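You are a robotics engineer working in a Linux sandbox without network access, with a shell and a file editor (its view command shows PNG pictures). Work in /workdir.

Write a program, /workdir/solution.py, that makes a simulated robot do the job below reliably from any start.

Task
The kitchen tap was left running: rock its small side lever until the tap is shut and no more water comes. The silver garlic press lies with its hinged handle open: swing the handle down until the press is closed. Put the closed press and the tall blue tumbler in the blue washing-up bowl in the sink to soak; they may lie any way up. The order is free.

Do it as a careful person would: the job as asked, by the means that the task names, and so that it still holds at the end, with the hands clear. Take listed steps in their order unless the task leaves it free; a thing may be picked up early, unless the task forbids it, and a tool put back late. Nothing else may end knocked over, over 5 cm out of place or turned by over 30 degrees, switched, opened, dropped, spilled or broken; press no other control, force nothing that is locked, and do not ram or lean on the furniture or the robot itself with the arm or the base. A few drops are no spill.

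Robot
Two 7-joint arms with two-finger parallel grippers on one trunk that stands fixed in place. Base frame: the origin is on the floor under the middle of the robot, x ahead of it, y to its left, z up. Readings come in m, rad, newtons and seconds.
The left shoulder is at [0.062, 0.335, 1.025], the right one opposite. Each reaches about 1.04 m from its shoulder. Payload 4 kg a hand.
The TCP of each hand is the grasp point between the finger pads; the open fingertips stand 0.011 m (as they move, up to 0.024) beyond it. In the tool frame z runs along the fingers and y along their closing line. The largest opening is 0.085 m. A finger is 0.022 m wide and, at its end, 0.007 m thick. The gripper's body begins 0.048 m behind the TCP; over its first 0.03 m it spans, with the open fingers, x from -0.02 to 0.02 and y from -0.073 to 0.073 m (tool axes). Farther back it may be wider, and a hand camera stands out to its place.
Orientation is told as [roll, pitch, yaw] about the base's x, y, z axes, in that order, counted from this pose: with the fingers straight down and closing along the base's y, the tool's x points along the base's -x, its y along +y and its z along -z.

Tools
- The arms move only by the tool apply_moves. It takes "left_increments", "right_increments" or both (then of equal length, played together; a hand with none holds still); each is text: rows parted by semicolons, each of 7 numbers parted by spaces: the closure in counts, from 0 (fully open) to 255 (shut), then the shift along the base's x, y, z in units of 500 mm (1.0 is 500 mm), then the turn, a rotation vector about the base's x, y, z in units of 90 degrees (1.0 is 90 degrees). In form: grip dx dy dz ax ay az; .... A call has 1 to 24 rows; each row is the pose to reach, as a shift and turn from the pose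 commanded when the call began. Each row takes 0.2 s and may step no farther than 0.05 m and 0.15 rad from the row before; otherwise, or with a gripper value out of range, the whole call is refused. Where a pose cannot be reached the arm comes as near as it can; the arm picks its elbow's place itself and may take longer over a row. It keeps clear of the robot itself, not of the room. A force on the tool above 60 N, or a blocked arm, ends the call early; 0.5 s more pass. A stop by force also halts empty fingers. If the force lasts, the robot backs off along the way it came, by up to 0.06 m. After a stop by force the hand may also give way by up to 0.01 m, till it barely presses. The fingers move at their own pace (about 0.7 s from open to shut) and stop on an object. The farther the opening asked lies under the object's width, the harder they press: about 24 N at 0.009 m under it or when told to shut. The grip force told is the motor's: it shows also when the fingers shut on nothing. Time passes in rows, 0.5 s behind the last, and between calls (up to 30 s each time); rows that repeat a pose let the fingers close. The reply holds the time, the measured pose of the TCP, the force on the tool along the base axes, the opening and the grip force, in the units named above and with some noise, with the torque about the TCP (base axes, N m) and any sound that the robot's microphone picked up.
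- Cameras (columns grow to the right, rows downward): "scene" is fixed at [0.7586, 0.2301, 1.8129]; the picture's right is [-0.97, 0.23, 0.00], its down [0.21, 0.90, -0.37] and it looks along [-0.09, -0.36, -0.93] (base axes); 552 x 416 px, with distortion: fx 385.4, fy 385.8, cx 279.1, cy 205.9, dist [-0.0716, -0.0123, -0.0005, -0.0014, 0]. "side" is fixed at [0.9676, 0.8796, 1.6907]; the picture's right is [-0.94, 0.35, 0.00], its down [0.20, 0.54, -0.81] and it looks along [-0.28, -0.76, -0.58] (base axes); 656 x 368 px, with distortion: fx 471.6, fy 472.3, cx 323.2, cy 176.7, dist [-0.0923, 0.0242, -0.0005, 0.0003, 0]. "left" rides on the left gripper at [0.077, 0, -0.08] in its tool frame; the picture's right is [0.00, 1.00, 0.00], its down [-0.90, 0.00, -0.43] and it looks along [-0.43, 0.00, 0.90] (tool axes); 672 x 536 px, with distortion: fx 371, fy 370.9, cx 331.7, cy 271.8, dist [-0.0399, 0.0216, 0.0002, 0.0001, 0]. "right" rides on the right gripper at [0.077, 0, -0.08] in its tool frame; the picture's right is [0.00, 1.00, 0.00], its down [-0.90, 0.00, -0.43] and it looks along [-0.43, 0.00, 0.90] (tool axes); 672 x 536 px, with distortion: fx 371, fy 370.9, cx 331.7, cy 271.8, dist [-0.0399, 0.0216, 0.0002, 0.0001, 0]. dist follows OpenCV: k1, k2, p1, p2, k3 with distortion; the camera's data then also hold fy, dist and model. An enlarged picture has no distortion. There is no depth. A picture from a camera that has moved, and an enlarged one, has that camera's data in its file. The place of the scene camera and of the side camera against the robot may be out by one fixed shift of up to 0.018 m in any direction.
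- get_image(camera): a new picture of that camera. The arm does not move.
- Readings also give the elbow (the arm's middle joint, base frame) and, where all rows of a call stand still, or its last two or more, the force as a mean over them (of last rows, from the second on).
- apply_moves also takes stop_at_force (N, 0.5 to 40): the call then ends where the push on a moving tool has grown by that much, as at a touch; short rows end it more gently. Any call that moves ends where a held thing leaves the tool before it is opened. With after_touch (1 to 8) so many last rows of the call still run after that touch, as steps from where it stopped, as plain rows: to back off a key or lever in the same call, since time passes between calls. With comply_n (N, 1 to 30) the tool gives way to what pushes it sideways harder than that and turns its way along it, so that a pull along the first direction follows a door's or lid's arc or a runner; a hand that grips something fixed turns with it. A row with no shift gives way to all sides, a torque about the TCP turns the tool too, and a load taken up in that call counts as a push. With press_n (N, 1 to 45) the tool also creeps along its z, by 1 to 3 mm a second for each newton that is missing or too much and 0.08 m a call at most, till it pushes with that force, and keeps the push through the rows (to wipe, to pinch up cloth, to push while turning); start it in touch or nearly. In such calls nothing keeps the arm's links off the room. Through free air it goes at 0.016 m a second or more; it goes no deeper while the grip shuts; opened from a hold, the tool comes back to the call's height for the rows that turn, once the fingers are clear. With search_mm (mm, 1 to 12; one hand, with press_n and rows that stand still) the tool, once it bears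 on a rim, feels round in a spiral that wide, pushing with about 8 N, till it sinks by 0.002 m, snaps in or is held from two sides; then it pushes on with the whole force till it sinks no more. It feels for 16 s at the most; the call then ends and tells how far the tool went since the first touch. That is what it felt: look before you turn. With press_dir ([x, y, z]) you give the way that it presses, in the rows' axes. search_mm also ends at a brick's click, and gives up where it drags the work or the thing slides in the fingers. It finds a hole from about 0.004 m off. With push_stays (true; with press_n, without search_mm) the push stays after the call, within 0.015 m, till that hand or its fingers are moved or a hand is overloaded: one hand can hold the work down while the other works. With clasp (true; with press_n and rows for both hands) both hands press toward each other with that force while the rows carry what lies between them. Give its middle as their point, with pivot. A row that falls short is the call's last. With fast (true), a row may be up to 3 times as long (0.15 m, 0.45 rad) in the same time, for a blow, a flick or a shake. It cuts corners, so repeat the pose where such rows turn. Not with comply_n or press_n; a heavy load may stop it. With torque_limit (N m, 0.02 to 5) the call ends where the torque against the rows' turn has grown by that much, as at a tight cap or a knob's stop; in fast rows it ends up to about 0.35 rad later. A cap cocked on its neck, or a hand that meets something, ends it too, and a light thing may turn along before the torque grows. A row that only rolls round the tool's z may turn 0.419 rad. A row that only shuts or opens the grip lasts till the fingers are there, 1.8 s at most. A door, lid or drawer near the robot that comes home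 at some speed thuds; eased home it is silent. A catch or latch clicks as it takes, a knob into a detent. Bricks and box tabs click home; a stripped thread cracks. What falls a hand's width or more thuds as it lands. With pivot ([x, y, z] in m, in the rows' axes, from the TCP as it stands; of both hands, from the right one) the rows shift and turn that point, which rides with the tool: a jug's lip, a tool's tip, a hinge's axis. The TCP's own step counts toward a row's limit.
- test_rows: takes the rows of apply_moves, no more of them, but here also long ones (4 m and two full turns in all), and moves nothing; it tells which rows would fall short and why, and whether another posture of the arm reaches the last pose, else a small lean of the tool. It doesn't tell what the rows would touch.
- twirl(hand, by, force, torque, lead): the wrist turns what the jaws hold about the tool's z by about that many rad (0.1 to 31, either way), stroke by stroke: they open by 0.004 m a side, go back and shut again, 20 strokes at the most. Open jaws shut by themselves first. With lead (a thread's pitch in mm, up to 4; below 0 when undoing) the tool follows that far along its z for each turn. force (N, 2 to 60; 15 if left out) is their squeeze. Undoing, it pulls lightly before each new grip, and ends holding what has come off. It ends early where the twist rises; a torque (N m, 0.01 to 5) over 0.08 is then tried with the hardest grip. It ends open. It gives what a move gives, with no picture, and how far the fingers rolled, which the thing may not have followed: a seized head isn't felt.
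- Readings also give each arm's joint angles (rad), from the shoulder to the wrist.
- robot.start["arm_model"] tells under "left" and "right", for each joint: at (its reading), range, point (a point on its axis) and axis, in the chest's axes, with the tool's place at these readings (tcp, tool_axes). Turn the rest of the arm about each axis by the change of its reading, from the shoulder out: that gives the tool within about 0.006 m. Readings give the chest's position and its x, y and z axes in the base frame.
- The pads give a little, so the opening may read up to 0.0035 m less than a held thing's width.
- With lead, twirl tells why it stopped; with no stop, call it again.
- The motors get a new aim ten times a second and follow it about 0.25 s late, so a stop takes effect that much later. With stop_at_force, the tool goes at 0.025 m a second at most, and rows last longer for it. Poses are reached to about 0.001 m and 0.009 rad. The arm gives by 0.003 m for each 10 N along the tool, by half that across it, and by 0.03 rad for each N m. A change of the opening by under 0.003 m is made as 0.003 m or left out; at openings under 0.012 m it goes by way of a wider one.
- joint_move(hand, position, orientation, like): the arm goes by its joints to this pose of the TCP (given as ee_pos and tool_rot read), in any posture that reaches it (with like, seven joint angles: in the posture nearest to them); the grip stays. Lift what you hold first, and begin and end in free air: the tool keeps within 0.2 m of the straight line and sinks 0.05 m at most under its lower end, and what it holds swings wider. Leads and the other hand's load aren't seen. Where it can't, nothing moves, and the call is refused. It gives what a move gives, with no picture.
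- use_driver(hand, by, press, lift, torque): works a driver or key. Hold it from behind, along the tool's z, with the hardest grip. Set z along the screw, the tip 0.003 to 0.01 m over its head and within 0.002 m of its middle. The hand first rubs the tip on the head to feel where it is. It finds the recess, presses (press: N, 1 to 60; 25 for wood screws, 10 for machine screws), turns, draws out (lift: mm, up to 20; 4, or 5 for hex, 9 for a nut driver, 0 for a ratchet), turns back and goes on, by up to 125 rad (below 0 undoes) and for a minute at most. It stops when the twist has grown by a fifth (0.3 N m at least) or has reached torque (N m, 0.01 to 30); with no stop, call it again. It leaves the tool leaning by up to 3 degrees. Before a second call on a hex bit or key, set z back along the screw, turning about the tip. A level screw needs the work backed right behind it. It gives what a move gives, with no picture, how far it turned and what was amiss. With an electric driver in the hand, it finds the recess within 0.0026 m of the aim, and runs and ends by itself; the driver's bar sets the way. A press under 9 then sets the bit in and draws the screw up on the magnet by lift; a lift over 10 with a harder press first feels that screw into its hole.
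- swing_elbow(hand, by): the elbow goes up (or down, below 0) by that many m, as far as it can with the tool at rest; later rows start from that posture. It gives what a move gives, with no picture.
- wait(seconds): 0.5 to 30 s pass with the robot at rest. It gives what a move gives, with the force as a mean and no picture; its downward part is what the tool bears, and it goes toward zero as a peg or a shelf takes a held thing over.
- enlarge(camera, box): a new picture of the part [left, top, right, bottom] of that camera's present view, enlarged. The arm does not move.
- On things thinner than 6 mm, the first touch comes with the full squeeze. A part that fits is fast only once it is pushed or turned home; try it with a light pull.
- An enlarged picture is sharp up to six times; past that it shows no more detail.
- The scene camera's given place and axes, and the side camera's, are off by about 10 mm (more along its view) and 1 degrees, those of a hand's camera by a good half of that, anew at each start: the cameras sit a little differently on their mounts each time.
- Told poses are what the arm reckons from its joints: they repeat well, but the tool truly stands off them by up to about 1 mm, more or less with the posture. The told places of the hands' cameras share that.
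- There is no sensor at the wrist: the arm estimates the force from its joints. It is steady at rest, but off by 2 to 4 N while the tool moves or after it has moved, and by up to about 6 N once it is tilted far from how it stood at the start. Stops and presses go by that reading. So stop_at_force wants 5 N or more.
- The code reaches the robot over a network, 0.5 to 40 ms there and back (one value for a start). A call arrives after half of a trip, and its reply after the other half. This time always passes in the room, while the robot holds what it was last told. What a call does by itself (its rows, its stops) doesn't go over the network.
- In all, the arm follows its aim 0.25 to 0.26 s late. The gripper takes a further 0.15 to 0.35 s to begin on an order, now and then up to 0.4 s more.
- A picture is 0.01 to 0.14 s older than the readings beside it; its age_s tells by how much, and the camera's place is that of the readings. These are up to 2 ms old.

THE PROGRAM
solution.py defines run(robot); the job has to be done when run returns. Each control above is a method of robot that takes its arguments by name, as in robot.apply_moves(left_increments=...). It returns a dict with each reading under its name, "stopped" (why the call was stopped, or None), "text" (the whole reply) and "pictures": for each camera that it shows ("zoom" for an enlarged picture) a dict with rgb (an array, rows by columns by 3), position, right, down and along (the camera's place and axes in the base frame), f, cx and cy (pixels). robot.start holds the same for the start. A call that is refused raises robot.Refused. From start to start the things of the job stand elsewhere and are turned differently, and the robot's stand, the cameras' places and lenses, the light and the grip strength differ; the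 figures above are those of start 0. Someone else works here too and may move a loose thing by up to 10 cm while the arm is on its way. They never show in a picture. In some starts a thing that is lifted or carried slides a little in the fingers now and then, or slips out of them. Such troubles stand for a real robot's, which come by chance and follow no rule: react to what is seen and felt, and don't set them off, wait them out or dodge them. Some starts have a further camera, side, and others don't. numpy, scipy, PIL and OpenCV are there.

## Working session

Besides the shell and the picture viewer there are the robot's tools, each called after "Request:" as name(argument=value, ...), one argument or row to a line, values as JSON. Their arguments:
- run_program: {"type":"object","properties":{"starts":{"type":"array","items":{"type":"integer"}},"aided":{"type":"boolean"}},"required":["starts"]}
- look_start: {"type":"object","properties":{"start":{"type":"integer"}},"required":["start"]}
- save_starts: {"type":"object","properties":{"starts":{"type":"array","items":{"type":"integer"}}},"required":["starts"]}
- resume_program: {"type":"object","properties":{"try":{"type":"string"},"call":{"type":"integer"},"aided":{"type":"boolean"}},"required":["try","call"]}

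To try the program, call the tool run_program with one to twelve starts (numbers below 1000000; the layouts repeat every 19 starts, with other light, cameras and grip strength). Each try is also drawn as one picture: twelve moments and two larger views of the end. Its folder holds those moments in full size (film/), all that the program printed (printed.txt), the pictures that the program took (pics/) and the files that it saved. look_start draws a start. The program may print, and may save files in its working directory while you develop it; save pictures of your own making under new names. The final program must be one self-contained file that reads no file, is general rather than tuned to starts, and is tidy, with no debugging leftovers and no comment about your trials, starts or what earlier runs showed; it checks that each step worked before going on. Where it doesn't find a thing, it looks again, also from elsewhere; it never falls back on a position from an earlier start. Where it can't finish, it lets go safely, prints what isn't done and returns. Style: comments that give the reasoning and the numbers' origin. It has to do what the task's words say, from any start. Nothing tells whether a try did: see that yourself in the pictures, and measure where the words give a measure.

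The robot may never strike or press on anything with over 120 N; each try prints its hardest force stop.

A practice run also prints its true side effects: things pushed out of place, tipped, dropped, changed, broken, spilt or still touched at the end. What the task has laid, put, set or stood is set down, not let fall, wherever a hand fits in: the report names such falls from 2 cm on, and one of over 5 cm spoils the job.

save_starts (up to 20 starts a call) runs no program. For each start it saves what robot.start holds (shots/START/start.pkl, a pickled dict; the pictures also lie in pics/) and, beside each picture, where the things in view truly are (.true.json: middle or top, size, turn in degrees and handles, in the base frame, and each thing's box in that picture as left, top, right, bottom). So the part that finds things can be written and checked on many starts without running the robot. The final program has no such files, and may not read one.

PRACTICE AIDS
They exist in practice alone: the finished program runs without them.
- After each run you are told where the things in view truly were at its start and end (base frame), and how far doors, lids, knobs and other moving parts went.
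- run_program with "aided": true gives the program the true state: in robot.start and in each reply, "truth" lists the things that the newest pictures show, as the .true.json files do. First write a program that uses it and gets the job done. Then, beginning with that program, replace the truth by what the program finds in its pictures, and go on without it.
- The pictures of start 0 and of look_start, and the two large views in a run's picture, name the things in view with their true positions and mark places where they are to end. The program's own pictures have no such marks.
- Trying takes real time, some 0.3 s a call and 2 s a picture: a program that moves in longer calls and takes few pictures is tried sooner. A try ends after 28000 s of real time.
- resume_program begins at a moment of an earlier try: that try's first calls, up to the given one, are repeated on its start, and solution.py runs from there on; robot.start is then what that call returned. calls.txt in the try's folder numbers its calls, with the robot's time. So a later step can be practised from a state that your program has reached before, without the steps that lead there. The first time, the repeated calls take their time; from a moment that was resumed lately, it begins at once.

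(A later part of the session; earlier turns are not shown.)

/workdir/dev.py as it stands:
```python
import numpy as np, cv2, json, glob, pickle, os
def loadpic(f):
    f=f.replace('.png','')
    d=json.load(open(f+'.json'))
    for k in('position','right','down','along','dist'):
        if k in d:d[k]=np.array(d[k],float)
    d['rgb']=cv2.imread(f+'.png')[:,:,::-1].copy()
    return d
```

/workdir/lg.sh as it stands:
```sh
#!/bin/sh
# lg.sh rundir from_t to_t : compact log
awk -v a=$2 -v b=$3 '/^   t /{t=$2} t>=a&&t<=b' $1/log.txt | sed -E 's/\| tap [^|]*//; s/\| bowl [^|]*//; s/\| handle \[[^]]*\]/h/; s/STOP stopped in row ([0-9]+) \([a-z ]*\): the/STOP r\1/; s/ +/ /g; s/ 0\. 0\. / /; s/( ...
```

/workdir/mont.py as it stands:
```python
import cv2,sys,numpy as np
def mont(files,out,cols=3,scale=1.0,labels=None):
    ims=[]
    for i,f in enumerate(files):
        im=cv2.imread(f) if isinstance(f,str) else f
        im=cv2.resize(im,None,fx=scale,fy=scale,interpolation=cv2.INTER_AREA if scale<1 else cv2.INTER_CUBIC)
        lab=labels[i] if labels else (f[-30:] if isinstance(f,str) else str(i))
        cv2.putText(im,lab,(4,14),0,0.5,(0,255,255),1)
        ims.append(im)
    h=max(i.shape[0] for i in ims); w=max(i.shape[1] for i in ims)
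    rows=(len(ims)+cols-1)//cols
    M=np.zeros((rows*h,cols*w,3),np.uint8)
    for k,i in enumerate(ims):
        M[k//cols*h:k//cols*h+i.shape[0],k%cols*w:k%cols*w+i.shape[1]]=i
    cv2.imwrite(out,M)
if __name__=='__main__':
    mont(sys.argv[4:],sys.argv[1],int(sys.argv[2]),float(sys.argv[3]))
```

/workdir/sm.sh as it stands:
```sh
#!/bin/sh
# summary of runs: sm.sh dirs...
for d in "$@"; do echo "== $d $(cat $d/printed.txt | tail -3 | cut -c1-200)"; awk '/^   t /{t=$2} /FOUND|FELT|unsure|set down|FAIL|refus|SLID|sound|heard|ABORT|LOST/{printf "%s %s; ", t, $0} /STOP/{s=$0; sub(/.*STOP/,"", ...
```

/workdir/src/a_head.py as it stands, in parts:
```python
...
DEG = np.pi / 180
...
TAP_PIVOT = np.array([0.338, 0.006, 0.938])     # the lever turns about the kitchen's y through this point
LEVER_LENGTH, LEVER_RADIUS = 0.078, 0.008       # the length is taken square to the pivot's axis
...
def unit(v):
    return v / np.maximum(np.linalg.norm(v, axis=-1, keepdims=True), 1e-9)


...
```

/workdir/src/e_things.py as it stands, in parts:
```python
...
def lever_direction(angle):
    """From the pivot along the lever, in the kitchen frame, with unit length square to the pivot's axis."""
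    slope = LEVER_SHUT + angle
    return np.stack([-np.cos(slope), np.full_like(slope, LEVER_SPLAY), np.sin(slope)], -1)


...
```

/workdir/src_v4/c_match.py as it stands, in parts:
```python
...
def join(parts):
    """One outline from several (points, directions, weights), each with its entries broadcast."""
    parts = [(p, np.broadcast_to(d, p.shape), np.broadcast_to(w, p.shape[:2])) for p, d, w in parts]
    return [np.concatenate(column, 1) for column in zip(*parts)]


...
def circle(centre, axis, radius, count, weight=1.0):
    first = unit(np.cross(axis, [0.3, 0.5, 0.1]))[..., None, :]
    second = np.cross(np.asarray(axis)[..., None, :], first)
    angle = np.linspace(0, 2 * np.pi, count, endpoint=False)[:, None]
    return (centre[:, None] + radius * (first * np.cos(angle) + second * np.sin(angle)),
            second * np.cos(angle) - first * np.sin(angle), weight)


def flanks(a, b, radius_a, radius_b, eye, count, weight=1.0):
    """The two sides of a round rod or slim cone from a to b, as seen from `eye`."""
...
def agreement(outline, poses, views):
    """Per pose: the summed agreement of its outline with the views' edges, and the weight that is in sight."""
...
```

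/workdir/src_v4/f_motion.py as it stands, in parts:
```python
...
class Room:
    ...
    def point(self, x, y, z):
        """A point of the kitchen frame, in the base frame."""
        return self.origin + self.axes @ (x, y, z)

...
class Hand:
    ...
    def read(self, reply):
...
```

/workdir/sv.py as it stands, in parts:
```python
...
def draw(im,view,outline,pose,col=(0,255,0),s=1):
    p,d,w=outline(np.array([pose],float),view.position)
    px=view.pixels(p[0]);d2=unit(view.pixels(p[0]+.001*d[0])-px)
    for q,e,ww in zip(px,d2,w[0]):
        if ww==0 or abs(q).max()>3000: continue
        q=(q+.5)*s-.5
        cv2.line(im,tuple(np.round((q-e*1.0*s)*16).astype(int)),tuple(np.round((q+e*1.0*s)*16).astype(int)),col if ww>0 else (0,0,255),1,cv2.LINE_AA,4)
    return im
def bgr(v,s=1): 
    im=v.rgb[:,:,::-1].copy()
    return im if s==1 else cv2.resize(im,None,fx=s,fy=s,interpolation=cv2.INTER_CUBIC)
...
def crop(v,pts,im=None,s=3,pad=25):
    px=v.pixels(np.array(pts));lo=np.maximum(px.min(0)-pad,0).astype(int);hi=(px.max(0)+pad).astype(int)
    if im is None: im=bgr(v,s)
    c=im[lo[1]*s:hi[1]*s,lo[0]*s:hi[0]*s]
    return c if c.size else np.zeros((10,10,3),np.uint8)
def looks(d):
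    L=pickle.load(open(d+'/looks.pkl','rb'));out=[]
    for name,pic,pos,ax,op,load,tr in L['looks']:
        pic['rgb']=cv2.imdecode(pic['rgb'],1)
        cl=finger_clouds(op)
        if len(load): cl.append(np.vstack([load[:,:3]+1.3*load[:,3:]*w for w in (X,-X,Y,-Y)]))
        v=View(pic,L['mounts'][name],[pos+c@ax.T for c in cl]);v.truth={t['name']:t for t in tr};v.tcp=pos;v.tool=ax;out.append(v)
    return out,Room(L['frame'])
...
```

Request:
run_program(
  starts=[39,40,41,42,43,44,45,46,47,48,49,50],
  aided=false,
)

```text
start 39: the program ran to its end; ended at 371 s after 159 calls; force stops 0; side effects: none; picture: runs/024_start39/film.png
truly, at the start (base frame, m): kitchen tap middle [0.948, -0.301, 0.965], turned to 14.0 degrees (shut 0.0, open 40.0); garlic press handle middle [0.511, -0.301, 0.988], turned to 59.9 degrees (shut 0.0, open 115.0); garlic press middle [0.523, -0.25, 0.916], turned 166.0 degrees; washing-up bowl middle [0.785, -0.135, 0.798], turned 180.0 degrees; tall tumbler middle [0.546, 0.214, 1.003], turned 35.0 degrees
truly, at the end (base frame, m): kitchen tap middle [0.942, -0.301, 0.958], turned to -0.0 degrees (shut 0.0, open 40.0); garlic press handle middle [0.774, -0.139, 0.764], turned to -0.0 degrees (shut 0.0, open 115.0); garlic press middle [0.787, -0.136, 0.751], turned 105.0 degrees; washing-up bowl middle [0.785, -0.135, 0.798], turned 180.0 degrees; tall tumbler middle [0.768, -0.128, 0.801], turned 162.0 degrees; floral tea towel middle [0.585, -0.721, 1.213], its own corners [[0.584, -0.735, 1.485], [0.655, -0.752, 1.194], [0.596, -0.724, 0.989], [0.491, -0.756, 1.106]], 11% lying open; mug middle [0.717, 0.281, 0.952], turned 140.0 degrees
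truly, parts that move: kitchen tap turns from 0 (shut) to 40 (open) degrees: 14 at the start, -0 to 14 on the way, -0 at the end; garlic press handle turns from 0 (shut) to 115 (open) degrees: 59.9 at the start, -0 to 59.9 on the way, -0 at the end; hand soap bottle pump slides from 0 (shut) to 14 (open) mm: -0 at the start, -0 to -0 on the way, -0 at the end; dish soap bottle pump slides from 0 (shut) to 14 (open) mm: -0 at the start, -0 to -0 on the way, -0 at the end

start 40: the program ran to its end; ended at 544 s after 214 calls; force stops 0; side effects: none; picture: runs/024_start40/film.png
truly, at the start (base frame, m): kitchen tap middle [0.948, -0.201, 0.965], turned to 14.0 degrees (shut 0.0, open 40.0); garlic press handle middle [0.551, -0.496, 0.988], turned to 59.9 degrees (shut 0.0, open 115.0); garlic press middle [0.586, -0.457, 0.916], turned 138.0 degrees; washing-up bowl middle [0.785, -0.035, 0.798], turned 180.0 degrees; tall tumbler middle [0.526, 0.313, 1.003], turned -28.0 degrees; floral tea towel middle [0.585, -0.621, 1.213], its own corners [[0.584, -0.635, 1.485], [0.655, -0.652, 1.194], [0.596, -0.624, 0.989], [0.491, -0.656, 1.106]], 11% lying open
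truly, at the end (base frame, m): kitchen tap middle [0.942, -0.201, 0.958], turned to -0.0 degrees (shut 0.0, open 40.0); garlic press handle middle [0.785, -0.026, 0.764], turned to -0.0 degrees (shut 0.0, open 115.0); garlic press middle [0.773, -0.031, 0.751], turned -68.0 degrees; washing-up bowl middle [0.785, -0.035, 0.798], turned 180.0 degrees; tall tumbler middle [0.786, -0.038, 0.801], turned 159.0 degrees; floral tea towel middle [0.585, -0.621, 1.213], its own corners [[0.584, -0.635, 1.485], [0.655, -0.652, 1.194], [0.596, -0.624, 0.989], [0.491, -0.656, 1.106]], 11% lying open; small pot holder middle [0.576, -0.643, 1.361], its own corners [[0.575, -0.645, 1.424], [0.522, -0.629, 1.361], [0.577, -0.641, 1.301], [0.632, -0.642, 1.363]], 34% lying open; mug middle [0.717, 0.381, 0.952], turned 140.0 degrees
truly, parts that move: kitchen tap turns from 0 (shut) to 40 (open) degrees: 14 at the start, -0 to 14 on the way, -0 at the end; garlic press handle turns from 0 (shut) to 115 (open) degrees: 59.9 at the start, -0 to 59.9 on the way, -0 at the end; hand soap bottle pump slides from 0 (shut) to 14 (open) mm: -0 at the start, -0 to -0 on the way, -0 at the end; dish soap bottle pump slides from 0 (shut) to 14 (open) mm: -0 at the start, -0 to -0 on the way, -0 at the end; sink cupboard door turns from 0 (shut) to 95 (open) degrees: 0 at the start, 0 to 0 on the way, 0 at the end

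start 41: the program ran to its end; ended at 381 s after 162 calls; force stops 0; side effects: none; picture: runs/024_start41/film.png
truly, at the start (base frame, m): kitchen tap middle [0.948, -0.151, 0.965], turned to 14.0 degrees (shut 0.0, open 40.0); garlic press handle middle [0.509, -0.284, 0.988], turned to 59.9 degrees (shut 0.0, open 115.0); garlic press middle [0.521, -0.233, 0.916], turned 168.0 degrees; washing-up bowl middle [0.785, 0.015, 0.798], turned 180.0 degrees; tall tumbler middle [0.539, 0.53, 1.003], turned 50.0 degrees
truly, at the end (base frame, m): kitchen tap middle [0.942, -0.151, 0.958], turned to -0.0 degrees (shut 0.0, open 40.0); garlic press handle middle [0.768, 0.007, 0.764], turned to -0.0 degrees (shut 0.0, open 115.0); garlic press middle [0.78, 0.013, 0.751], turned 115.0 degrees; washing-up bowl middle [0.785, 0.015, 0.798], turned 180.0 degrees; tall tumbler middle [0.767, 0.031, 0.803], turned -36.0 degrees; floral tea towel middle [0.585, -0.572, 1.213], its own corners [[0.584, -0.585, 1.485], [0.655, -0.602, 1.194], [0.596, -0.574, 0.989], [0.491, -0.606, 1.106]], 11% lying open; mug middle [0.717, 0.43, 0.952], turned 140.0 degrees; sponge middle [0.798, -0.432, 1.008]
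truly, parts that move: kitchen tap turns from 0 (shut) to 40 (open) degrees: 14 at the start, -0 to 14 on the way, -0 at the end; garlic press handle turns from 0 (shut) to 115 (open) degrees: 59.9 at the start, -0 to 59.9 on the way, -0 at the end; hand soap bottle pump slides from 0 (shut) to 14 (open) mm: -0 at the start, -0 to -0 on the way, -0 at the end; dish soap bottle pump slides from 0 (shut) to 14 (open) mm: -0 at the start, -0 to -0 on the way, -0 at the end

start 42: the program ran to its end; ended at 384 s after 164 calls; force stops 0; side effects: none; picture: runs/024_start42/film.png
truly, at the start (base frame, m): kitchen tap middle [0.948, -0.101, 0.965], turned to 14.0 degrees (shut 0.0, open 40.0); garlic press handle middle [0.502, -0.214, 0.988], turned to 59.9 degrees (shut 0.0, open 115.0); garlic press middle [0.52, -0.264, 0.916], turned 20.0 degrees; washing-up bowl middle [0.785, 0.065, 0.798], turned 180.0 degrees; tall tumbler middle [0.547, 0.134, 1.003], turned -108.0 degrees; floral tea towel middle [0.585, -0.522, 1.213], its own corners [[0.584, -0.535, 1.485], [0.655, -0.552, 1.194], [0.596, -0.524, 0.989], [0.491, -0.556, 1.106]], 11% lying open
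truly, at the end (base frame, m): kitchen tap middle [0.942, -0.101, 0.958], turned to -0.0 degrees (shut 0.0, open 40.0); garlic press handle middle [0.769, 0.058, 0.764], turned to -0.0 degrees (shut 0.0, open 115.0); garlic press middle [0.78, 0.065, 0.751], turned 119.0 degrees; washing-up bowl middle [0.785, 0.065, 0.798], turned 180.0 degrees; tall tumbler middle [0.778, 0.067, 0.801], turned 133.0 degrees; floral tea towel middle [0.585, -0.522, 1.213], its own corners [[0.584, -0.535, 1.485], [0.655, -0.552, 1.194], [0.596, -0.524, 0.989], [0.491, -0.556, 1.106]], 11% lying open; mug middle [0.717, 0.48, 0.952], turned 140.0 degrees; pot holder middle [0.769, -0.532, 1.402], its own corners [[0.769, -0.535, 1.487], [0.708, -0.506, 1.397], [0.772, -0.548, 1.323], [0.821, -0.493, 1.397]], 40% lying open; sponge middle [0.798, -0.382, 1.008]
truly, parts that move: kitchen tap turns from 0 (shut) to 40 (open) degrees: 14 at the start, -0 to 14 on the way, -0 at the end; garlic press handle turns from 0 (shut) to 115 (open) degrees: 59.9 at the start, -0 to 59.9 on the way, -0 at the end; hand soap bottle pump slides from 0 (shut) to 14 (open) mm: -0 at the start, -0 to -0 on the way, -0 at the end; dish soap bottle pump slides from 0 (shut) to 14 (open) mm: -0 at the start, -0 to -0 on the way, -0 at the end

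start 43: the program ran to its end; ended at 373 s after 155 calls; force stops 0; side effects: none; picture: runs/024_start43/film.png
truly, at the start (base frame, m): kitchen tap middle [0.948, -0.101, 0.965], turned to 14.0 degrees (shut 0.0, open 40.0); garlic press handle middle [0.641, -0.381, 0.988], turned to 59.9 degrees (shut 0.0, open 115.0); garlic press middle [0.589, -0.375, 0.916], turned -97.0 degrees; washing-up bowl middle [0.785, 0.065, 0.798], turned 180.0 degrees; tall tumbler middle [0.544, 0.227, 1.003], turned -164.0 degrees; floral tea towel middle [0.585, -0.522, 1.213], its own corners [[0.584, -0.535, 1.485], [0.655, -0.552, 1.194], [0.596, -0.524, 0.989], [0.491, -0.556, 1.106]], 11% lying open; small pot holder middle [0.576, -0.544, 1.361], its own corners [[0.575, -0.545, 1.424], [0.522, -0.529, 1.361], [0.577, -0.541, 1.301], [0.631, -0.542, 1.363]], 34% lying open
truly, at the end (base frame, m): kitchen tap middle [0.942, -0.101, 0.958], turned to -0.0 degrees (shut 0.0, open 40.0); garlic press handle middle [0.792, 0.069, 0.764], turned to -0.0 degrees (shut 0.0, open 115.0); garlic press middle [0.78, 0.063, 0.751], turned -62.0 degrees; washing-up bowl middle [0.785, 0.065, 0.798], turned 180.0 degrees; tall tumbler middle [0.766, 0.066, 0.803], turned -6.0 degrees; floral tea towel middle [0.585, -0.522, 1.213], its own corners [[0.584, -0.535, 1.485], [0.655, -0.552, 1.194], [0.596, -0.524, 0.989], [0.491, -0.556, 1.106]], 11% lying open; small pot holder middle [0.576, -0.544, 1.361], its own corners [[0.575, -0.545, 1.424], [0.522, -0.529, 1.361], [0.577, -0.541, 1.301], [0.631, -0.542, 1.363]], 34% lying open; mug middle [0.717, 0.48, 0.952], turned 140.0 degrees; pot holder middle [0.769, -0.532, 1.402], its own corners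 [[0.769, -0.535, 1.487], [0.708, -0.506, 1.397], [0.772, -0.548, 1.323], [0.821, -0.493, 1.397]], 40% lying open; sponge middle [0.798, -0.382, 1.008]
truly, parts that move: kitchen tap turns from 0 (shut) to 40 (open) degrees: 14 at the start, -0 to 14 on the way, -0 at the end; garlic press handle turns from 0 (shut) to 115 (open) degrees: 59.9 at the start, -0 to 59.9 on the way, -0 at the end; hand soap bottle pump slides from 0 (shut) to 14 (open) mm: -0 at the start, -0 to -0 on the way, -0 at the end; dish soap bottle pump slides from 0 (shut) to 14 (open) mm: -0 at the start, -0 to -0 on the way, -0 at the end

start 44: the program ran to its end; ended at 397 s after 173 calls; force stops 0; side effects: none; picture: runs/024_start44/film.png
truly, at the start (base frame, m): kitchen tap middle [0.948, -0.201, 0.965], turned to 14.0 degrees (shut 0.0, open 40.0); garlic press handle middle [0.6, -0.471, 0.988], turned to 59.9 degrees (shut 0.0, open 115.0); garlic press middle [0.597, -0.418, 0.916], turned -176.0 degrees; washing-up bowl middle [0.785, -0.035, 0.798], turned 180.0 degrees; tall tumbler middle [0.516, 0.442, 1.003], turned 132.0 degrees; floral tea towel middle [0.585, -0.622, 1.213], its own corners [[0.584, -0.635, 1.485], [0.655, -0.652, 1.194], [0.596, -0.624, 0.989], [0.491, -0.656, 1.106]], 11% lying open
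truly, at the end (base frame, m): kitchen tap middle [0.942, -0.201, 0.958], turned to -0.0 degrees (shut 0.0, open 40.0); garlic press handle middle [0.784, -0.024, 0.764], turned to -0.0 degrees (shut 0.0, open 115.0); garlic press middle [0.772, -0.029, 0.751], turned -67.0 degrees; washing-up bowl middle [0.785, -0.035, 0.798], turned 180.0 degrees; tall tumbler middle [0.767, -0.027, 0.803], turned 166.0 degrees; floral tea towel middle [0.585, -0.622, 1.213], its own corners [[0.584, -0.635, 1.485], [0.655, -0.652, 1.194], [0.596, -0.624, 0.989], [0.491, -0.656, 1.106]], 11% lying open; small pot holder middle [0.576, -0.644, 1.361], its own corners [[0.575, -0.645, 1.424], [0.522, -0.629, 1.361], [0.577, -0.641, 1.301], [0.631, -0.642, 1.363]], 34% lying open; mug middle [0.717, 0.38, 0.952], turned 140.0 degrees
truly, parts that move: kitchen tap turns from 0 (shut) to 40 (open) degrees: 14 at the start, -0 to 14 on the way, -0 at the end; garlic press handle turns from 0 (shut) to 115 (open) degrees: 59.9 at the start, -0 to 59.9 on the way, -0 at the end; hand soap bottle pump slides from 0 (shut) to 14 (open) mm: -0 at the start, -0 to -0 on the way, -0 at the end; dish soap bottle pump slides from 0 (shut) to 14 (open) mm: -0 at the start, -0 to -0 on the way, -0 at the end

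start 45: the program ran to its end; ended at 403 s after 168 calls; force stops 0; side effects: none; picture: runs/024_start45/film.png
truly, at the start (base frame, m): kitchen tap middle [0.948, -0.201, 0.965], turned to 14.0 degrees (shut 0.0, open 40.0); garlic press handle middle [0.601, -0.328, 0.988], turned to 59.9 degrees (shut 0.0, open 115.0); garlic press middle [0.554, -0.352, 0.916], turned -63.0 degrees; washing-up bowl middle [0.785, -0.035, 0.798], turned 180.0 degrees; tall tumbler middle [0.518, 0.466, 1.003], turned -11.0 degrees; floral tea towel middle [0.585, -0.622, 1.213], its own corners [[0.584, -0.635, 1.485], [0.655, -0.652, 1.194], [0.596, -0.624, 0.989], [0.491, -0.656, 1.106]], 11% lying open
truly, at the end (base frame, m): kitchen tap middle [0.942, -0.201, 0.958], turned to -0.0 degrees (shut 0.0, open 40.0); garlic press handle middle [0.798, -0.029, 0.764], turned to -0.0 degrees (shut 0.0, open 115.0); garlic press middle [0.785, -0.034, 0.751], turned -68.0 degrees; washing-up bowl middle [0.785, -0.035, 0.798], turned 180.0 degrees; tall tumbler middle [0.78, -0.033, 0.802], turned -31.0 degrees; floral tea towel middle [0.585, -0.622, 1.213], its own corners [[0.584, -0.635, 1.485], [0.655, -0.652, 1.194], [0.596, -0.624, 0.989], [0.491, -0.656, 1.106]], 11% lying open; small pot holder middle [0.576, -0.644, 1.361], its own corners [[0.575, -0.645, 1.424], [0.522, -0.629, 1.361], [0.577, -0.641, 1.301], [0.631, -0.642, 1.363]], 34% lying open; mug middle [0.717, 0.38, 0.952], turned 140.0 degrees
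truly, parts that move: kitchen tap turns from 0 (shut) to 40 (open) degrees: 14 at the start, -0 to 14 on the way, -0 at the end; garlic press handle turns from 0 (shut) to 115 (open) degrees: 59.9 at the start, -0 to 59.9 on the way, -0 at the end; hand soap bottle pump slides from 0 (shut) to 14 (open) mm: -0 at the start, -0 to -0 on the way, -0 at the end; dish soap bottle pump slides from 0 (shut) to 14 (open) mm: -0 at the start, -0 to -0 on the way, -0 at the end; sink cupboard door turns from 0 (shut) to 95 (open) degrees: 0 at the start, 0 to 0 on the way, 0 at the end

start 46: the program ran to its end; ended at 382 s after 155 calls; force stops 0; side effects: none; picture: runs/024_start46/film.png
truly, at the start (base frame, m): kitchen tap middle [0.948, -0.101, 0.965], turned to 14.0 degrees (shut 0.0, open 40.0); garlic press handle middle [0.515, -0.291, 0.988], turned to 59.9 degrees (shut 0.0, open 115.0); garlic press middle [0.517, -0.238, 0.916], turned 178.0 degrees; washing-up bowl middle [0.785, 0.065, 0.798], turned 180.0 degrees; tall tumbler middle [0.561, 0.135, 1.003], turned -71.0 degrees; floral tea towel middle [0.585, -0.522, 1.213], its own corners [[0.584, -0.535, 1.485], [0.655, -0.552, 1.194], [0.596, -0.524, 0.989], [0.491, -0.556, 1.106]], 11% lying open
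truly, at the end (base frame, m): kitchen tap middle [0.942, -0.101, 0.958], turned to -0.0 degrees (shut 0.0, open 40.0); garlic press handle middle [0.774, 0.057, 0.764], turned to -0.0 degrees (shut 0.0, open 115.0); garlic press middle [0.786, 0.063, 0.751], turned 118.0 degrees; washing-up bowl middle [0.785, 0.065, 0.798], turned 180.0 degrees; tall tumbler middle [0.769, 0.068, 0.803], turned -5.0 degrees; floral tea towel middle [0.585, -0.522, 1.213], its own corners [[0.584, -0.535, 1.485], [0.655, -0.552, 1.194], [0.596, -0.524, 0.989], [0.491, -0.556, 1.106]], 11% lying open; mug middle [0.717, 0.48, 0.952], turned 140.0 degrees; pot holder middle [0.769, -0.532, 1.402], its own corners [[0.769, -0.535, 1.487], [0.708, -0.506, 1.397], [0.772, -0.548, 1.323], [0.821, -0.493, 1.397]], 40% lying open; sponge middle [0.798, -0.382, 1.008]
truly, parts that move: kitchen tap turns from 0 (shut) to 40 (open) degrees: 14 at the start, -0 to 14 on the way, -0 at the end; garlic press handle turns from 0 (shut) to 115 (open) degrees: 59.9 at the start, -0 to 59.9 on the way, -0 at the end; hand soap bottle pump slides from 0 (shut) to 14 (open) mm: -0 at the start, -0 to -0 on the way, -0 at the end; dish soap bottle pump slides from 0 (shut) to 14 (open) mm: -0 at the start, -0 to -0 on the way, -0 at the end

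start 47: the program ran to its end; ended at 441 s after 191 calls; force stops 0; side effects: none; picture: runs/024_start47/film.png
truly, at the start (base frame, m): kitchen tap middle [0.948, -0.101, 0.965], turned to 14.0 degrees (shut 0.0, open 40.0); garlic press handle middle [0.562, -0.311, 0.988], turned to 59.9 degrees (shut 0.0, open 115.0); garlic press middle [0.54, -0.264, 0.916], turned -156.0 degrees; washing-up bowl middle [0.785, 0.065, 0.798], turned 180.0 degrees; tall tumbler middle [0.547, 0.558, 1.003], turned 146.0 degrees; floral tea towel middle [0.585, -0.522, 1.213], its own corners [[0.584, -0.535, 1.485], [0.655, -0.552, 1.194], [0.596, -0.524, 0.989], [0.491, -0.556, 1.106]], 11% lying open; small pot holder middle [0.576, -0.544, 1.361], its own corners [[0.575, -0.545, 1.424], [0.522, -0.529, 1.361], [0.577, -0.541, 1.301], [0.631, -0.542, 1.363]], 34% lying open
truly, at the end (base frame, m): kitchen tap middle [0.942, -0.101, 0.958], turned to -0.0 degrees (shut 0.0, open 40.0); garlic press handle middle [0.797, 0.069, 0.764], turned to -0.0 degrees (shut 0.0, open 115.0); garlic press middle [0.785, 0.062, 0.751], turned -62.0 degrees; washing-up bowl middle [0.785, 0.065, 0.798], turned 180.0 degrees; tall tumbler middle [0.778, 0.068, 0.803], turned 143.0 degrees; floral tea towel middle [0.585, -0.522, 1.213], its own corners [[0.584, -0.535, 1.485], [0.655, -0.552, 1.194], [0.596, -0.524, 0.989], [0.491, -0.556, 1.106]], 11% lying open; small pot holder middle [0.576, -0.544, 1.361], its own corners [[0.575, -0.545, 1.424], [0.522, -0.529, 1.361], [0.577, -0.541, 1.301], [0.631, -0.542, 1.363]], 34% lying open; mug middle [0.717, 0.48, 0.952], turned 140.0 degrees; pot holder middle [0.769, -0.532, 1.402], its own corners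 [[0.769, -0.535, 1.487], [0.708, -0.506, 1.397], [0.772, -0.548, 1.323], [0.821, -0.493, 1.397]], 40% lying open; sponge middle [0.798, -0.382, 1.008]
truly, parts that move: kitchen tap turns from 0 (shut) to 40 (open) degrees: 14 at the start, -0 to 14 on the way, -0 at the end; garlic press handle turns from 0 (shut) to 115 (open) degrees: 59.9 at the start, -0 to 59.9 on the way, -0 at the end; hand soap bottle pump slides from 0 (shut) to 14 (open) mm: -0 at the start, -0 to -0 on the way, -0 at the end; dish soap bottle pump slides from 0 (shut) to 14 (open) mm: -0 at the start, -0 to -0 on the way, -0 at the end; sink cupboard door turns from 0 (shut) to 95 (open) degrees: 0 at the start, 0 to 0 on the way, 0 at the end

start 48: the program ran to its end; ended at 418 s after 175 calls; force stops 0; side effects: none; picture: runs/024_start48/film.png
truly, at the start (base frame, m): kitchen tap middle [0.948, -0.101, 0.965], turned to 14.0 degrees (shut 0.0, open 40.0); garlic press handle middle [0.517, -0.189, 0.988], turned to 59.9 degrees (shut 0.0, open 115.0); garlic press middle [0.532, -0.139, 0.916], turned 163.0 degrees; washing-up bowl middle [0.785, 0.065, 0.798], turned 180.0 degrees; tall tumbler middle [0.559, 0.394, 1.003], turned 85.0 degrees; floral tea towel middle [0.585, -0.522, 1.213], its own corners [[0.584, -0.535, 1.485], [0.655, -0.552, 1.194], [0.596, -0.524, 0.989], [0.491, -0.556, 1.106]], 11% lying open
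truly, at the end (base frame, m): kitchen tap middle [0.942, -0.101, 0.958], turned to -0.0 degrees (shut 0.0, open 40.0); garlic press handle middle [0.772, 0.055, 0.764], turned to -0.0 degrees (shut 0.0, open 115.0); garlic press middle [0.784, 0.062, 0.751], turned 119.0 degrees; washing-up bowl middle [0.785, 0.065, 0.798], turned 180.0 degrees; tall tumbler middle [0.79, 0.068, 0.803], turned -2.0 degrees; floral tea towel middle [0.585, -0.522, 1.213], its own corners [[0.584, -0.535, 1.485], [0.655, -0.552, 1.194], [0.596, -0.524, 0.989], [0.491, -0.556, 1.106]], 11% lying open; mug middle [0.717, 0.48, 0.952], turned 140.0 degrees; sponge middle [0.798, -0.382, 1.008]
truly, parts that move: kitchen tap turns from 0 (shut) to 40 (open) degrees: 14 at the start, -0 to 14 on the way, -0 at the end; garlic press handle turns from 0 (shut) to 115 (open) degrees: 59.9 at the start, -0 to 59.9 on the way, -0 at the end; hand soap bottle pump slides from 0 (shut) to 14 (open) mm: -0 at the start, -0 to -0 on the way, -0 at the end; dish soap bottle pump slides from 0 (shut) to 14 (open) mm: -0 at the start, -0 to -0 on the way, -0 at the end

start 49: the program ran to its end; ended at 394 s after 166 calls; force stops 0; side effects: none; picture: runs/024_start49/film.png
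truly, at the start (base frame, m): kitchen tap middle [0.948, -0.101, 0.965], turned to 14.0 degrees (shut 0.0, open 40.0); garlic press handle middle [0.505, -0.274, 0.988], turned to 59.9 degrees (shut 0.0, open 115.0); garlic press middle [0.501, -0.326, 0.916], turned -5.0 degrees; washing-up bowl middle [0.785, 0.065, 0.798], turned 180.0 degrees; tall tumbler middle [0.564, 0.499, 1.003], turned 98.0 degrees; floral tea towel middle [0.585, -0.522, 1.213], its own corners [[0.584, -0.535, 1.485], [0.655, -0.552, 1.194], [0.596, -0.524, 0.989], [0.491, -0.556, 1.106]], 11% lying open
truly, at the end (base frame, m): kitchen tap middle [0.942, -0.101, 0.958], turned to -0.0 degrees (shut 0.0, open 40.0); garlic press handle middle [0.772, 0.057, 0.764], turned to -0.0 degrees (shut 0.0, open 115.0); garlic press middle [0.783, 0.064, 0.751], turned 118.0 degrees; washing-up bowl middle [0.785, 0.065, 0.798], turned 180.0 degrees; tall tumbler middle [0.791, 0.065, 0.803], turned 177.0 degrees; floral tea towel middle [0.585, -0.522, 1.213], its own corners [[0.584, -0.535, 1.485], [0.655, -0.552, 1.194], [0.596, -0.524, 0.989], [0.491, -0.556, 1.106]], 11% lying open; small pot holder middle [0.576, -0.544, 1.361], its own corners [[0.575, -0.545, 1.424], [0.522, -0.529, 1.361], [0.577, -0.541, 1.301], [0.631, -0.542, 1.363]], 34% lying open; mug middle [0.717, 0.48, 0.952], turned 140.0 degrees; pot holder middle [0.769, -0.532, 1.402], its own corners [[0.769, -0.535, 1.487], [0.708, -0.506, 1.397], [0.772, -0.548, 1.323], [0.821, -0.493, 1.397]], 40% lying open; sponge middle [0.798, -0.382, 1.008]
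truly, parts that move: kitchen tap turns from 0 (shut) to 40 (open) degrees: 14 at the start, -0 to 14 on the way, -0 at the end; garlic press handle turns from 0 (shut) to 115 (open) degrees: 59.9 at the start, -0 to 59.9 on the way, -0 at the end; hand soap bottle pump slides from 0 (shut) to 14 (open) mm: -0 at the start, -0 to -0 on the way, -0 at the end; dish soap bottle pump slides from 0 (shut) to 14 (open) mm: -0 at the start, -0 to -0 on the way, -0 at the end

start 50: the program ran to its end; ended at 374 s after 160 calls; force stops 0; side effects: none; picture: runs/024_start50/film.png
truly, at the start (base frame, m): kitchen tap middle [0.948, -0.151, 0.965], turned to 14.0 degrees (shut 0.0, open 40.0); garlic press handle middle [0.65, -0.352, 0.988], turned to 59.9 degrees (shut 0.0, open 115.0); garlic press middle [0.613, -0.389, 0.916], turned -45.0 degrees; washing-up bowl middle [0.785, 0.015, 0.798], turned 180.0 degrees; tall tumbler middle [0.559, 0.099, 1.003], turned -130.0 degrees; floral tea towel middle [0.585, -0.572, 1.213], its own corners [[0.584, -0.585, 1.485], [0.655, -0.602, 1.194], [0.596, -0.574, 0.989], [0.491, -0.606, 1.106]], 11% lying open; small pot holder middle [0.576, -0.594, 1.361], its own corners [[0.575, -0.595, 1.424], [0.522, -0.579, 1.361], [0.577, -0.591, 1.301], [0.631, -0.592, 1.363]], 34% lying open
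truly, at the end (base frame, m): kitchen tap middle [0.942, -0.151, 0.958], turned to -0.0 degrees (shut 0.0, open 40.0); garlic press handle middle [0.772, 0.007, 0.764], turned to -0.0 degrees (shut 0.0, open 115.0); garlic press middle [0.784, 0.013, 0.751], turned 115.0 degrees; washing-up bowl middle [0.785, 0.015, 0.798], turned 180.0 degrees; tall tumbler middle [0.774, 0.02, 0.802], turned -8.0 degrees; floral tea towel middle [0.585, -0.572, 1.213], its own corners [[0.584, -0.585, 1.485], [0.655, -0.602, 1.194], [0.596, -0.574, 0.989], [0.491, -0.606, 1.106]], 11% lying open; small pot holder middle [0.576, -0.594, 1.361], its own corners [[0.575, -0.595, 1.424], [0.522, -0.579, 1.361], [0.577, -0.591, 1.301], [0.631, -0.592, 1.363]], 34% lying open; mug middle [0.717, 0.43, 0.952], turned 140.0 degrees; sponge middle [0.798, -0.432, 1.008]
truly, parts that move: kitchen tap turns from 0 (shut) to 40 (open) degrees: 14 at the start, -0 to 14 on the way, -0 at the end; garlic press handle turns from 0 (shut) to 115 (open) degrees: 59.9 at the start, -0 to 59.9 on the way, -0 at the end; hand soap bottle pump slides from 0 (shut) to 14 (open) mm: -0 at the start, -0 to -0 on the way, -0 at the end; dish soap bottle pump slides from 0 (shut) to 14 (open) mm: -0 at the start, -0 to -0 on the way, -0 at the end
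```

```bash
cd /workdir && ./sm.sh runs/024_start* 2>&1 | sed -E 's/\[[^]]*\]//g; s/  +/ /g' | cut -c1-520; cat runs/024_start*/printed.txt | head; grep -h '^held' runs/024_start*/log.txt | sort | uniq -c | head -12; grep -h '^lever\|^stream' runs/024_start*/log.txt | tr '\n' ';' | cut -c1-1800
```

```text
== runs/024_start39 
66.3 tumbler ; 85.3 r STOP F; 113.8 press ; 139.9 r STOP F; 139.9 FELT True 0.011; 164.4 press ; 216.0 r STOP F; 216.0 set down ; 237.1 press ; 263.5 tumbler ; 341.5 l STOP F; 341.5 set down ; 355.3 TRAVEL FAILED ; 358.9 tumbler ; 
== runs/024_start40 
69.1 tumbler ; 117.7 press ; 143.4 r STOP F; 143.4 FELT True 0.012; 168.2 press ; 197.9 r STOP F; 206.3 SLID 0.65; 213.3 r STOP F; 245.3 press ; 275.2 r STOP F; 275.2 FELT True 0.011; 303.3 press ; 373.6 r STOP F; 373.6 set down ; 397.9 press ; 430.6 tumbler ; 511.3 l STOP F; 511.3 set down ; 531.2 tumbler ; 
== runs/024_start41 
68.7 tumbler ; 87.8 r STOP F; 114.8 press ; 140.0 r STOP F; 140.0 FELT True 0.010; 165.0 press ; 220.7 r STOP F; 220.7 set down ; 241.6 press ; 269.7 tumbler ; 348.2 l STOP F; 348.2 set down ; 368.7 tumbler ; 
== runs/024_start42 
68.0 tumbler ; 87.0 r STOP F; 126.3 press ; 157.8 r STOP F; 157.8 FELT True 0.010; 181.3 press ; 240.6 r STOP F; 240.6 set down ; 260.7 press ; 288.6 tumbler ; 322.6 SLID 0.84; 350.2 l STOP F; 350.2 set down ; 371.7 tumbler ; 
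== runs/024_start43 
67.2 tumbler ; 86.8 r STOP F; 113.7 press ; 138.2 r STOP F; 138.2 FELT True 0.012; 159.7 press ; 222.2 r STOP F; 222.2 set down ; 242.7 press ; 271.6 tumbler ; 340.1 l STOP F; 340.1 set down ; 361.1 tumbler ; 
== runs/024_start44 
68.2 tumbler ; 87.6 r STOP F; 115.3 press ; 144.0 r STOP F; 144.0 FELT True 0.012; 170.6 press ; 236.1 r STOP F; 236.1 set down ; 257.5 press ; 286.4 tumbler ; 320.8 SLID 0.77; 365.3 l STOP F; 365.3 set down ; 384.7 tumbler ; 
== runs/024_start45 
70.2 tumbler ; 89.5 r STOP F; 117.6 press ; 150.1 r STOP F; 150.1 FELT True 0.010; 179.3 press ; 236.7 r STOP F; 236.7 set down ; 257.7 press ; 286.7 tumbler ; 326.1 SLID 0.75; 328.3 SLID 0.76; 369.1 l STOP F; 369.1 set down ; 389.8 tumbler ; 
== runs/024_start46 
69.0 tumbler ; 88.0 r STOP F; 116.3 press ; 145.1 r STOP F; 145.1 FELT True 0.011; 170.3 press ; 230.4 r STOP F; 230.4 set down ; 252.7 press ; 282.2 tumbler ; 348.6 l STOP F; 348.6 set down ; 369.9 tumbler ; 
== runs/024_start47 
68.3 tumbler ; 114.6 press ; 143.4 r STOP F; 143.4 FELT True 0.010; 170.2 press ; 217.5 press ; 283.5 r STOP F; 283.5 set down ; 303.6 press ; 330.9 tumbler ; 408.1 l STOP F; 408.1 set down ; 428.8 tumbler ; 
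== runs/024_start48 
68.8 tumbler ; 88.2 r STOP F; 115.3 press ; 141.7 r STOP F; 141.7 FELT True 0.010; 165.8 press ; 211.3 press ; 263.4 r STOP F; 263.4 set down ; 285.1 press ; 313.1 tumbler ; 349.7 SLID 0.82; 351.6 SLID 0.83; 387.2 l STOP F; 387.2 set down ; 405.8 tumbler ; 
== runs/024_start49 
68.5 tumbler ; 88.4 r STOP F; 115.4 press ; 144.0 r STOP F; 144.0 FELT True 0.011; 169.9 press ; 232.5 r STOP F; 232.5 set down ; 252.9 press ; 281.5 tumbler ; 361.2 l STOP F; 361.2 set down ; 381.6 tumbler ; 
== runs/024_start50 
68.4 tumbler ; 87.4 r STOP F; 114.2 press ; 138.6 r STOP F; 138.6 FELT True 0.013; 160.7 press ; 226.3 r STOP F; 226.3 set down ; 247.6 press ; 276.4 tumbler ; 341.1 l STOP F; 341.1 set down ; 361.4 tumbler ; 
      1 held 0.19
      1 held 0.21
      1 held 0.25
      3 held 0.44
      1 held 0.47
      1 held 0.57
      1 held 0.6
      1 held 0.63
      1 held 0.64
      2 held 0.67
      1 held 0.68
      1 held 0.69
lever [14.   0.5] 0.87;stream 0.7735545245366857;lever [0.  0.5] 0.83;stream 0.12271352820995474;lever [13.5 -1. ] 0.86;stream 0.6978200571616863;lever [ 0.5 -1. ] 0.59;stream 0.07001894772722092;lever [14. -0.] 0.9;stream 0.7913429460936938;lever [ 1. -0.] 0.94;stream 0.10128617821577834;lever [14.5 -0. ] 0.91;stream 0.8114240756884297;lever [ 0.  -1.5] 0.57;stream 0.16296606656784093;lever [14.   0.5] 0.9;stream 0.749554839829267;lever [ 0.5 -0. ] 0.68;stream 0.11248943116660881;lever [13.5 -0.5] 0.9;stream 0.776493480603688;lever [ 0. -0.] 0.58;stream 0.08311356348918074;lever [13.  -0.5] 0.85;stream 0.7259284197191834;lever [-1. -1.] 0.61;stream 0.05078044272444295;lever [13.5  0.5] 0.93;stream 0.8399222489054906;lever [0.5 1. ] 0.66;stream 0.09862826694395872;lever [13.5 -1.5] 0.9;stream 0.6639041469828825;lever [ 0.  -1.5] 0.65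;stream 0.12789153689267352;lever [13.  -0.5] 0.86;stream 0.5183526827308895;lever [-1. -1.] 0.74;stream 0.08045226958097998;lever [13.   0.5] 0.86;stream 0.7278032471179741;lever [-1.   0.5] 0.6;stream 0.043514104023676205;lever [13.5 -1. ] 0.91;stream 0.6386974035986036;lever [-0.5 -1.5] 0.71;stream 0.06442444374816328;
```

View /workdir/runs/024_start40/film.png

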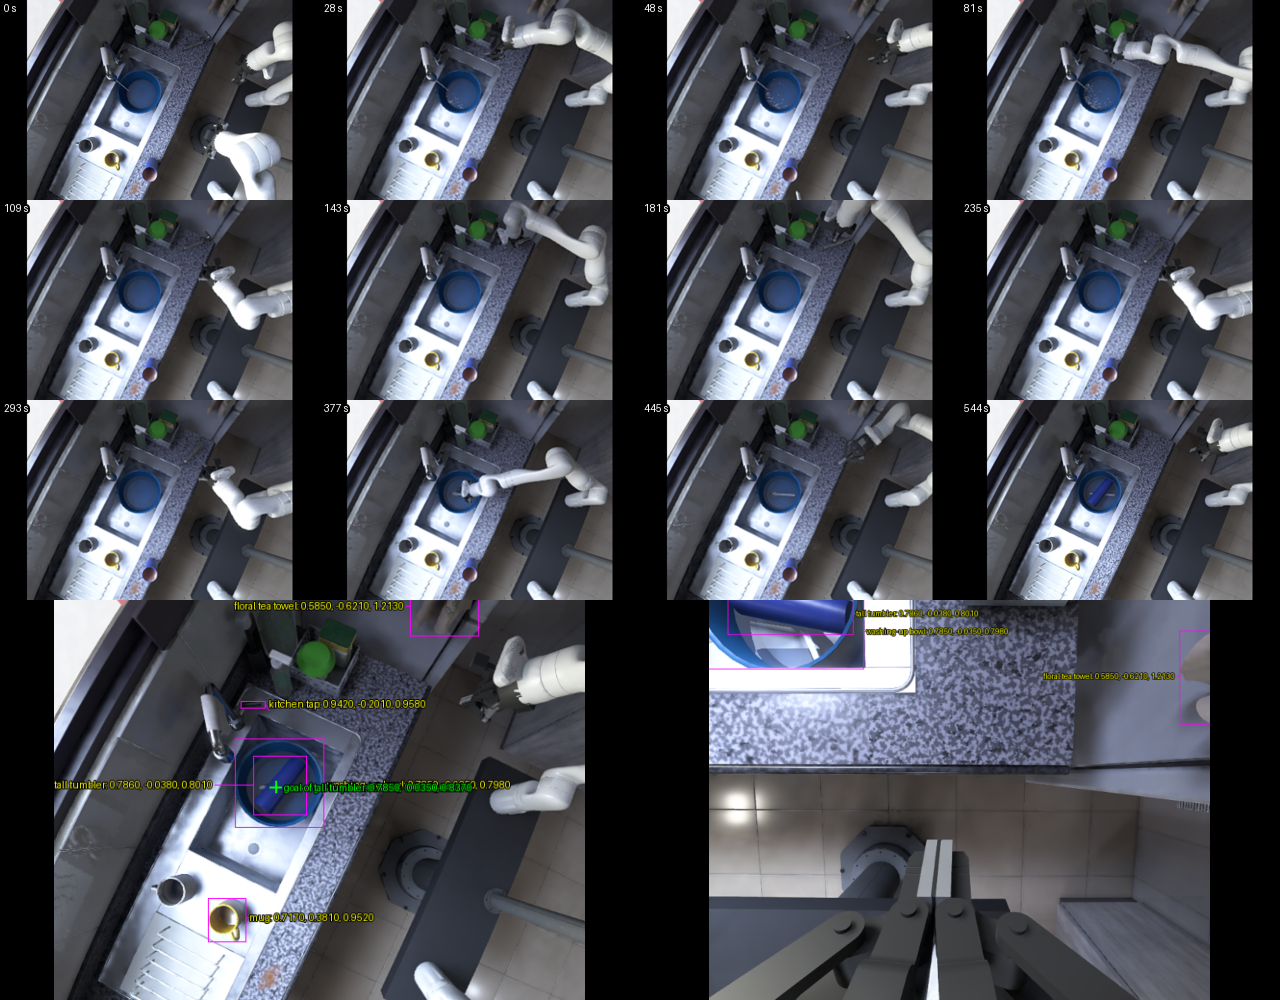

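```bash
cd /workdir && ./lg.sh runs/024_start40 178 218 | cut -c1-175; cat > t46.py <<'EOF'
from sv import *
for d in sorted(glob.glob('runs/024_start*'))+sorted(glob.glob('runs/020_start*')):
    L=open(d+'/log.txt').read().split('\n');ids=[int(L[k-1].split()[1]) for k,l in enumerate(L) if l.startswith('lever')]
    V,room=looks(d);o=[]
    def outline(poses, eye):
        pivot = room.point(*TAP_PIVOT) + poses[:, 1:] * room.axes[:, 1]
        rod = LEVER_LENGTH * lever_direction(poses[:, 0]) @ room.axes.T
        return join(flanks(pivot + 0.25 * rod, pivot + rod, LEVER_RADIUS, LEVER_RADIUS, eye, 12) + [circle(pivot + rod, unit(rod), LEVER_RADIUS, 24)])
    poses = np.array(list(itertools.product(np.arange(-5, 45, 0.5) * DEG, np.arange(-0.005, 0.0051, 0.0005))))
    for i in ids:
        t,s=agreement(outline,poses,[V[i]]);m=t/np.maximum(s,24);b=t.argmax();far=abs(poses[:,0]-poses[b,0])>5*DEG
        o.append('%.0f %.2f/%.2f'%(poses[b,0]/DEG,m[b],m[far].max()))
    print(d[-2:],o,end=' ')
    if d.endswith('42'): keep=[crop(V[i],[room.point(*TAP_PIVOT),room.point(*(TAP_PIVOT+.08*lever_direction(np.array(0.))))],draw(bgr(V[i],4),V[i],outline,poses[agreement(outline,poses,[V[i]])[0].argmax()],s=4),s=4,pad=40) for i in ids]
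mont(keep,'view/s.png',2,1)
EOF
python t46.py
```

```text
 t 180.6 [ 0.6069 -0.3553 1.1701] w 0.0444 [-3. 1. -0.] [-0.1 0.6 -0. 0.6 0. 1.9 0. ] 
 t 187.8 [ 0.5803 -0.4635 1.0433] w 0.0447 [ 1. 2. -0.] [-0.1 0.8 0. 0.8 0.3 1.8 -2.2] 
LOOK 20 r
fit press [ 0.5307 -0.5195 0.924 0.8544 0. ] 39 0.69 1
 t 190.5 [ 0.58 -0.4633 0.9925] w 0.0444 [-2. 2. 2.] [-0.1 0.8 -0. 0.9 0.4 1.7 -2.2] 
LOOK 21 r
fit press [ 0.5308 -0.5191 0.924 0.8506 0. ] 29 0.64 1
 t 192.3 [ 0.5797 -0.4634 0.9629] w 0.0444 [-2. -0. 1.] [-0.1 0.8 -0. 1. 0.3 1.6 -2.3] 
LOOK 22 r
fit press [ 0.5302 -0.5191 0.924 0.8359 0. ] 28 0.65 1
 t 194.2 [ 0.5805 -0.463 0.9331] w 0.0444 [-1. 2. 2.] [-0.1 0.8 -0. 1.1 0.3 1.5 -2.3] 
LOOK 23 r
fit press [ 0.5303 -0.5194 0.924 0.8355 0. ] 22 0.61 1
 t 195.9 [ 0.5804 -0.4629 0.9334] w 0.0180 [-1. 0. 3.] [-0.1 0.8 -0. 1.1 0.3 1.5 -2.3] 
LOOK 24 r
 t 197.9 [ 0.5807 -0.4628 0.9559] w 0.0180 [-1. -1. -2.] [-0.1 0.8 0. 1. 0.3 1.6 -2.3] STOP r2 force on the tool changed by as much as 
LOOK 25 r
held 0.69
 t 203.3 [ 0.581 -0.463 1.073] w 0.0180 [ 0. 1. -4.] [-0. 0.8 0. 0.7 0.3 1.9 -2.1] 
LOOK 26 r
held 0.64
 t 206.3 [ 0.578 -0.4034 1.072 ] w 0.0180 [-1. 0. 0.] [ 0.1 0.6 -0.1 1. 0.4 1.7 -2. ] 
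LOOK 27 r
held 0.47
SLID [-4.8221 -1.2576 18.9004] [-0.8803 2.1067 -1.2397] 0.65
 t 213.3 [ 0.578 -0.4037 0.933 ] w 0.0180 [-1. 0. 3.] [ 0.1 0.7 -0.1 1.3 0.5 1.3 -2.1] STOP r15 force on the tool changed by as much as
 t 214.8 [ 0.578 -0.4037 0.9331] w 0.0452 [-2. 0. 3.] [ 0.1 0.7 -0.1 1.3 0.5 1.3 -2.1] 
 t 216.7 [ 0.5776 -0.4031 1.023 ] w 0.0455 [-2. -0. -2.] [ 0.1 0.6 -0.1 1.1 0.4 1.6 -2. ] 
39 ['14 0.87/0.45', '0 0.83/0.40'] 40 ['14 0.86/0.41', '0 0.59/0.47'] 41 ['14 0.90/0.49', '1 0.94/0.43'] 42 ['15 0.91/0.30', '0 0.57/0.37'] 43 ['14 0.90/0.40', '0 0.68/0.43'] 44 ['14 0.90/0.46', '0 0.58/0.40'] 45 ['13 0.85/0.47', '-1 0.61/0.42'] 46 ['14 0.93/0.43', '0 0.66/0.43'] 47 ['14 0.90/0.40', '0 0.65/0.37'] 48 ['13 0.86/0.36', '-1 0.74/0.42'] 49 ['13 0.86/0.46', '-1 0.60/0.42'] 50 ['14 0.91/0.44', '-0 0.71/0.46'] 17 ['13 0.88/0.33', '-0 0.69/0.35'] 19 ['13 0.88/0.30', '-1 0.83/0.47'] 20 ['13 0.88/0.39', '-1 0.70/0.41'] 21 ['13 0.84/0.42', '-2 0.66/0.47'] 22 ['14 0.92/0.38', '0 0.75/0.45'] 23 ['13 0.86/0.21', '-2 0.67/0.37'] 24 ['14 0.77/0.37', '-0 0.74/0.46'] 25 ['13 0.88/0.51', '0 0.74/0.37'] 26 ['13 0.86/0.39', '-0 0.62/0.44'] 27 ['14 0.86/0.45', '0 0.61/0.45'] 28 ['14 0.81/0.43', '-0 0.63/0.42'] 29 ['14 0.88/0.51', '0 0.88/0.43'] 
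```

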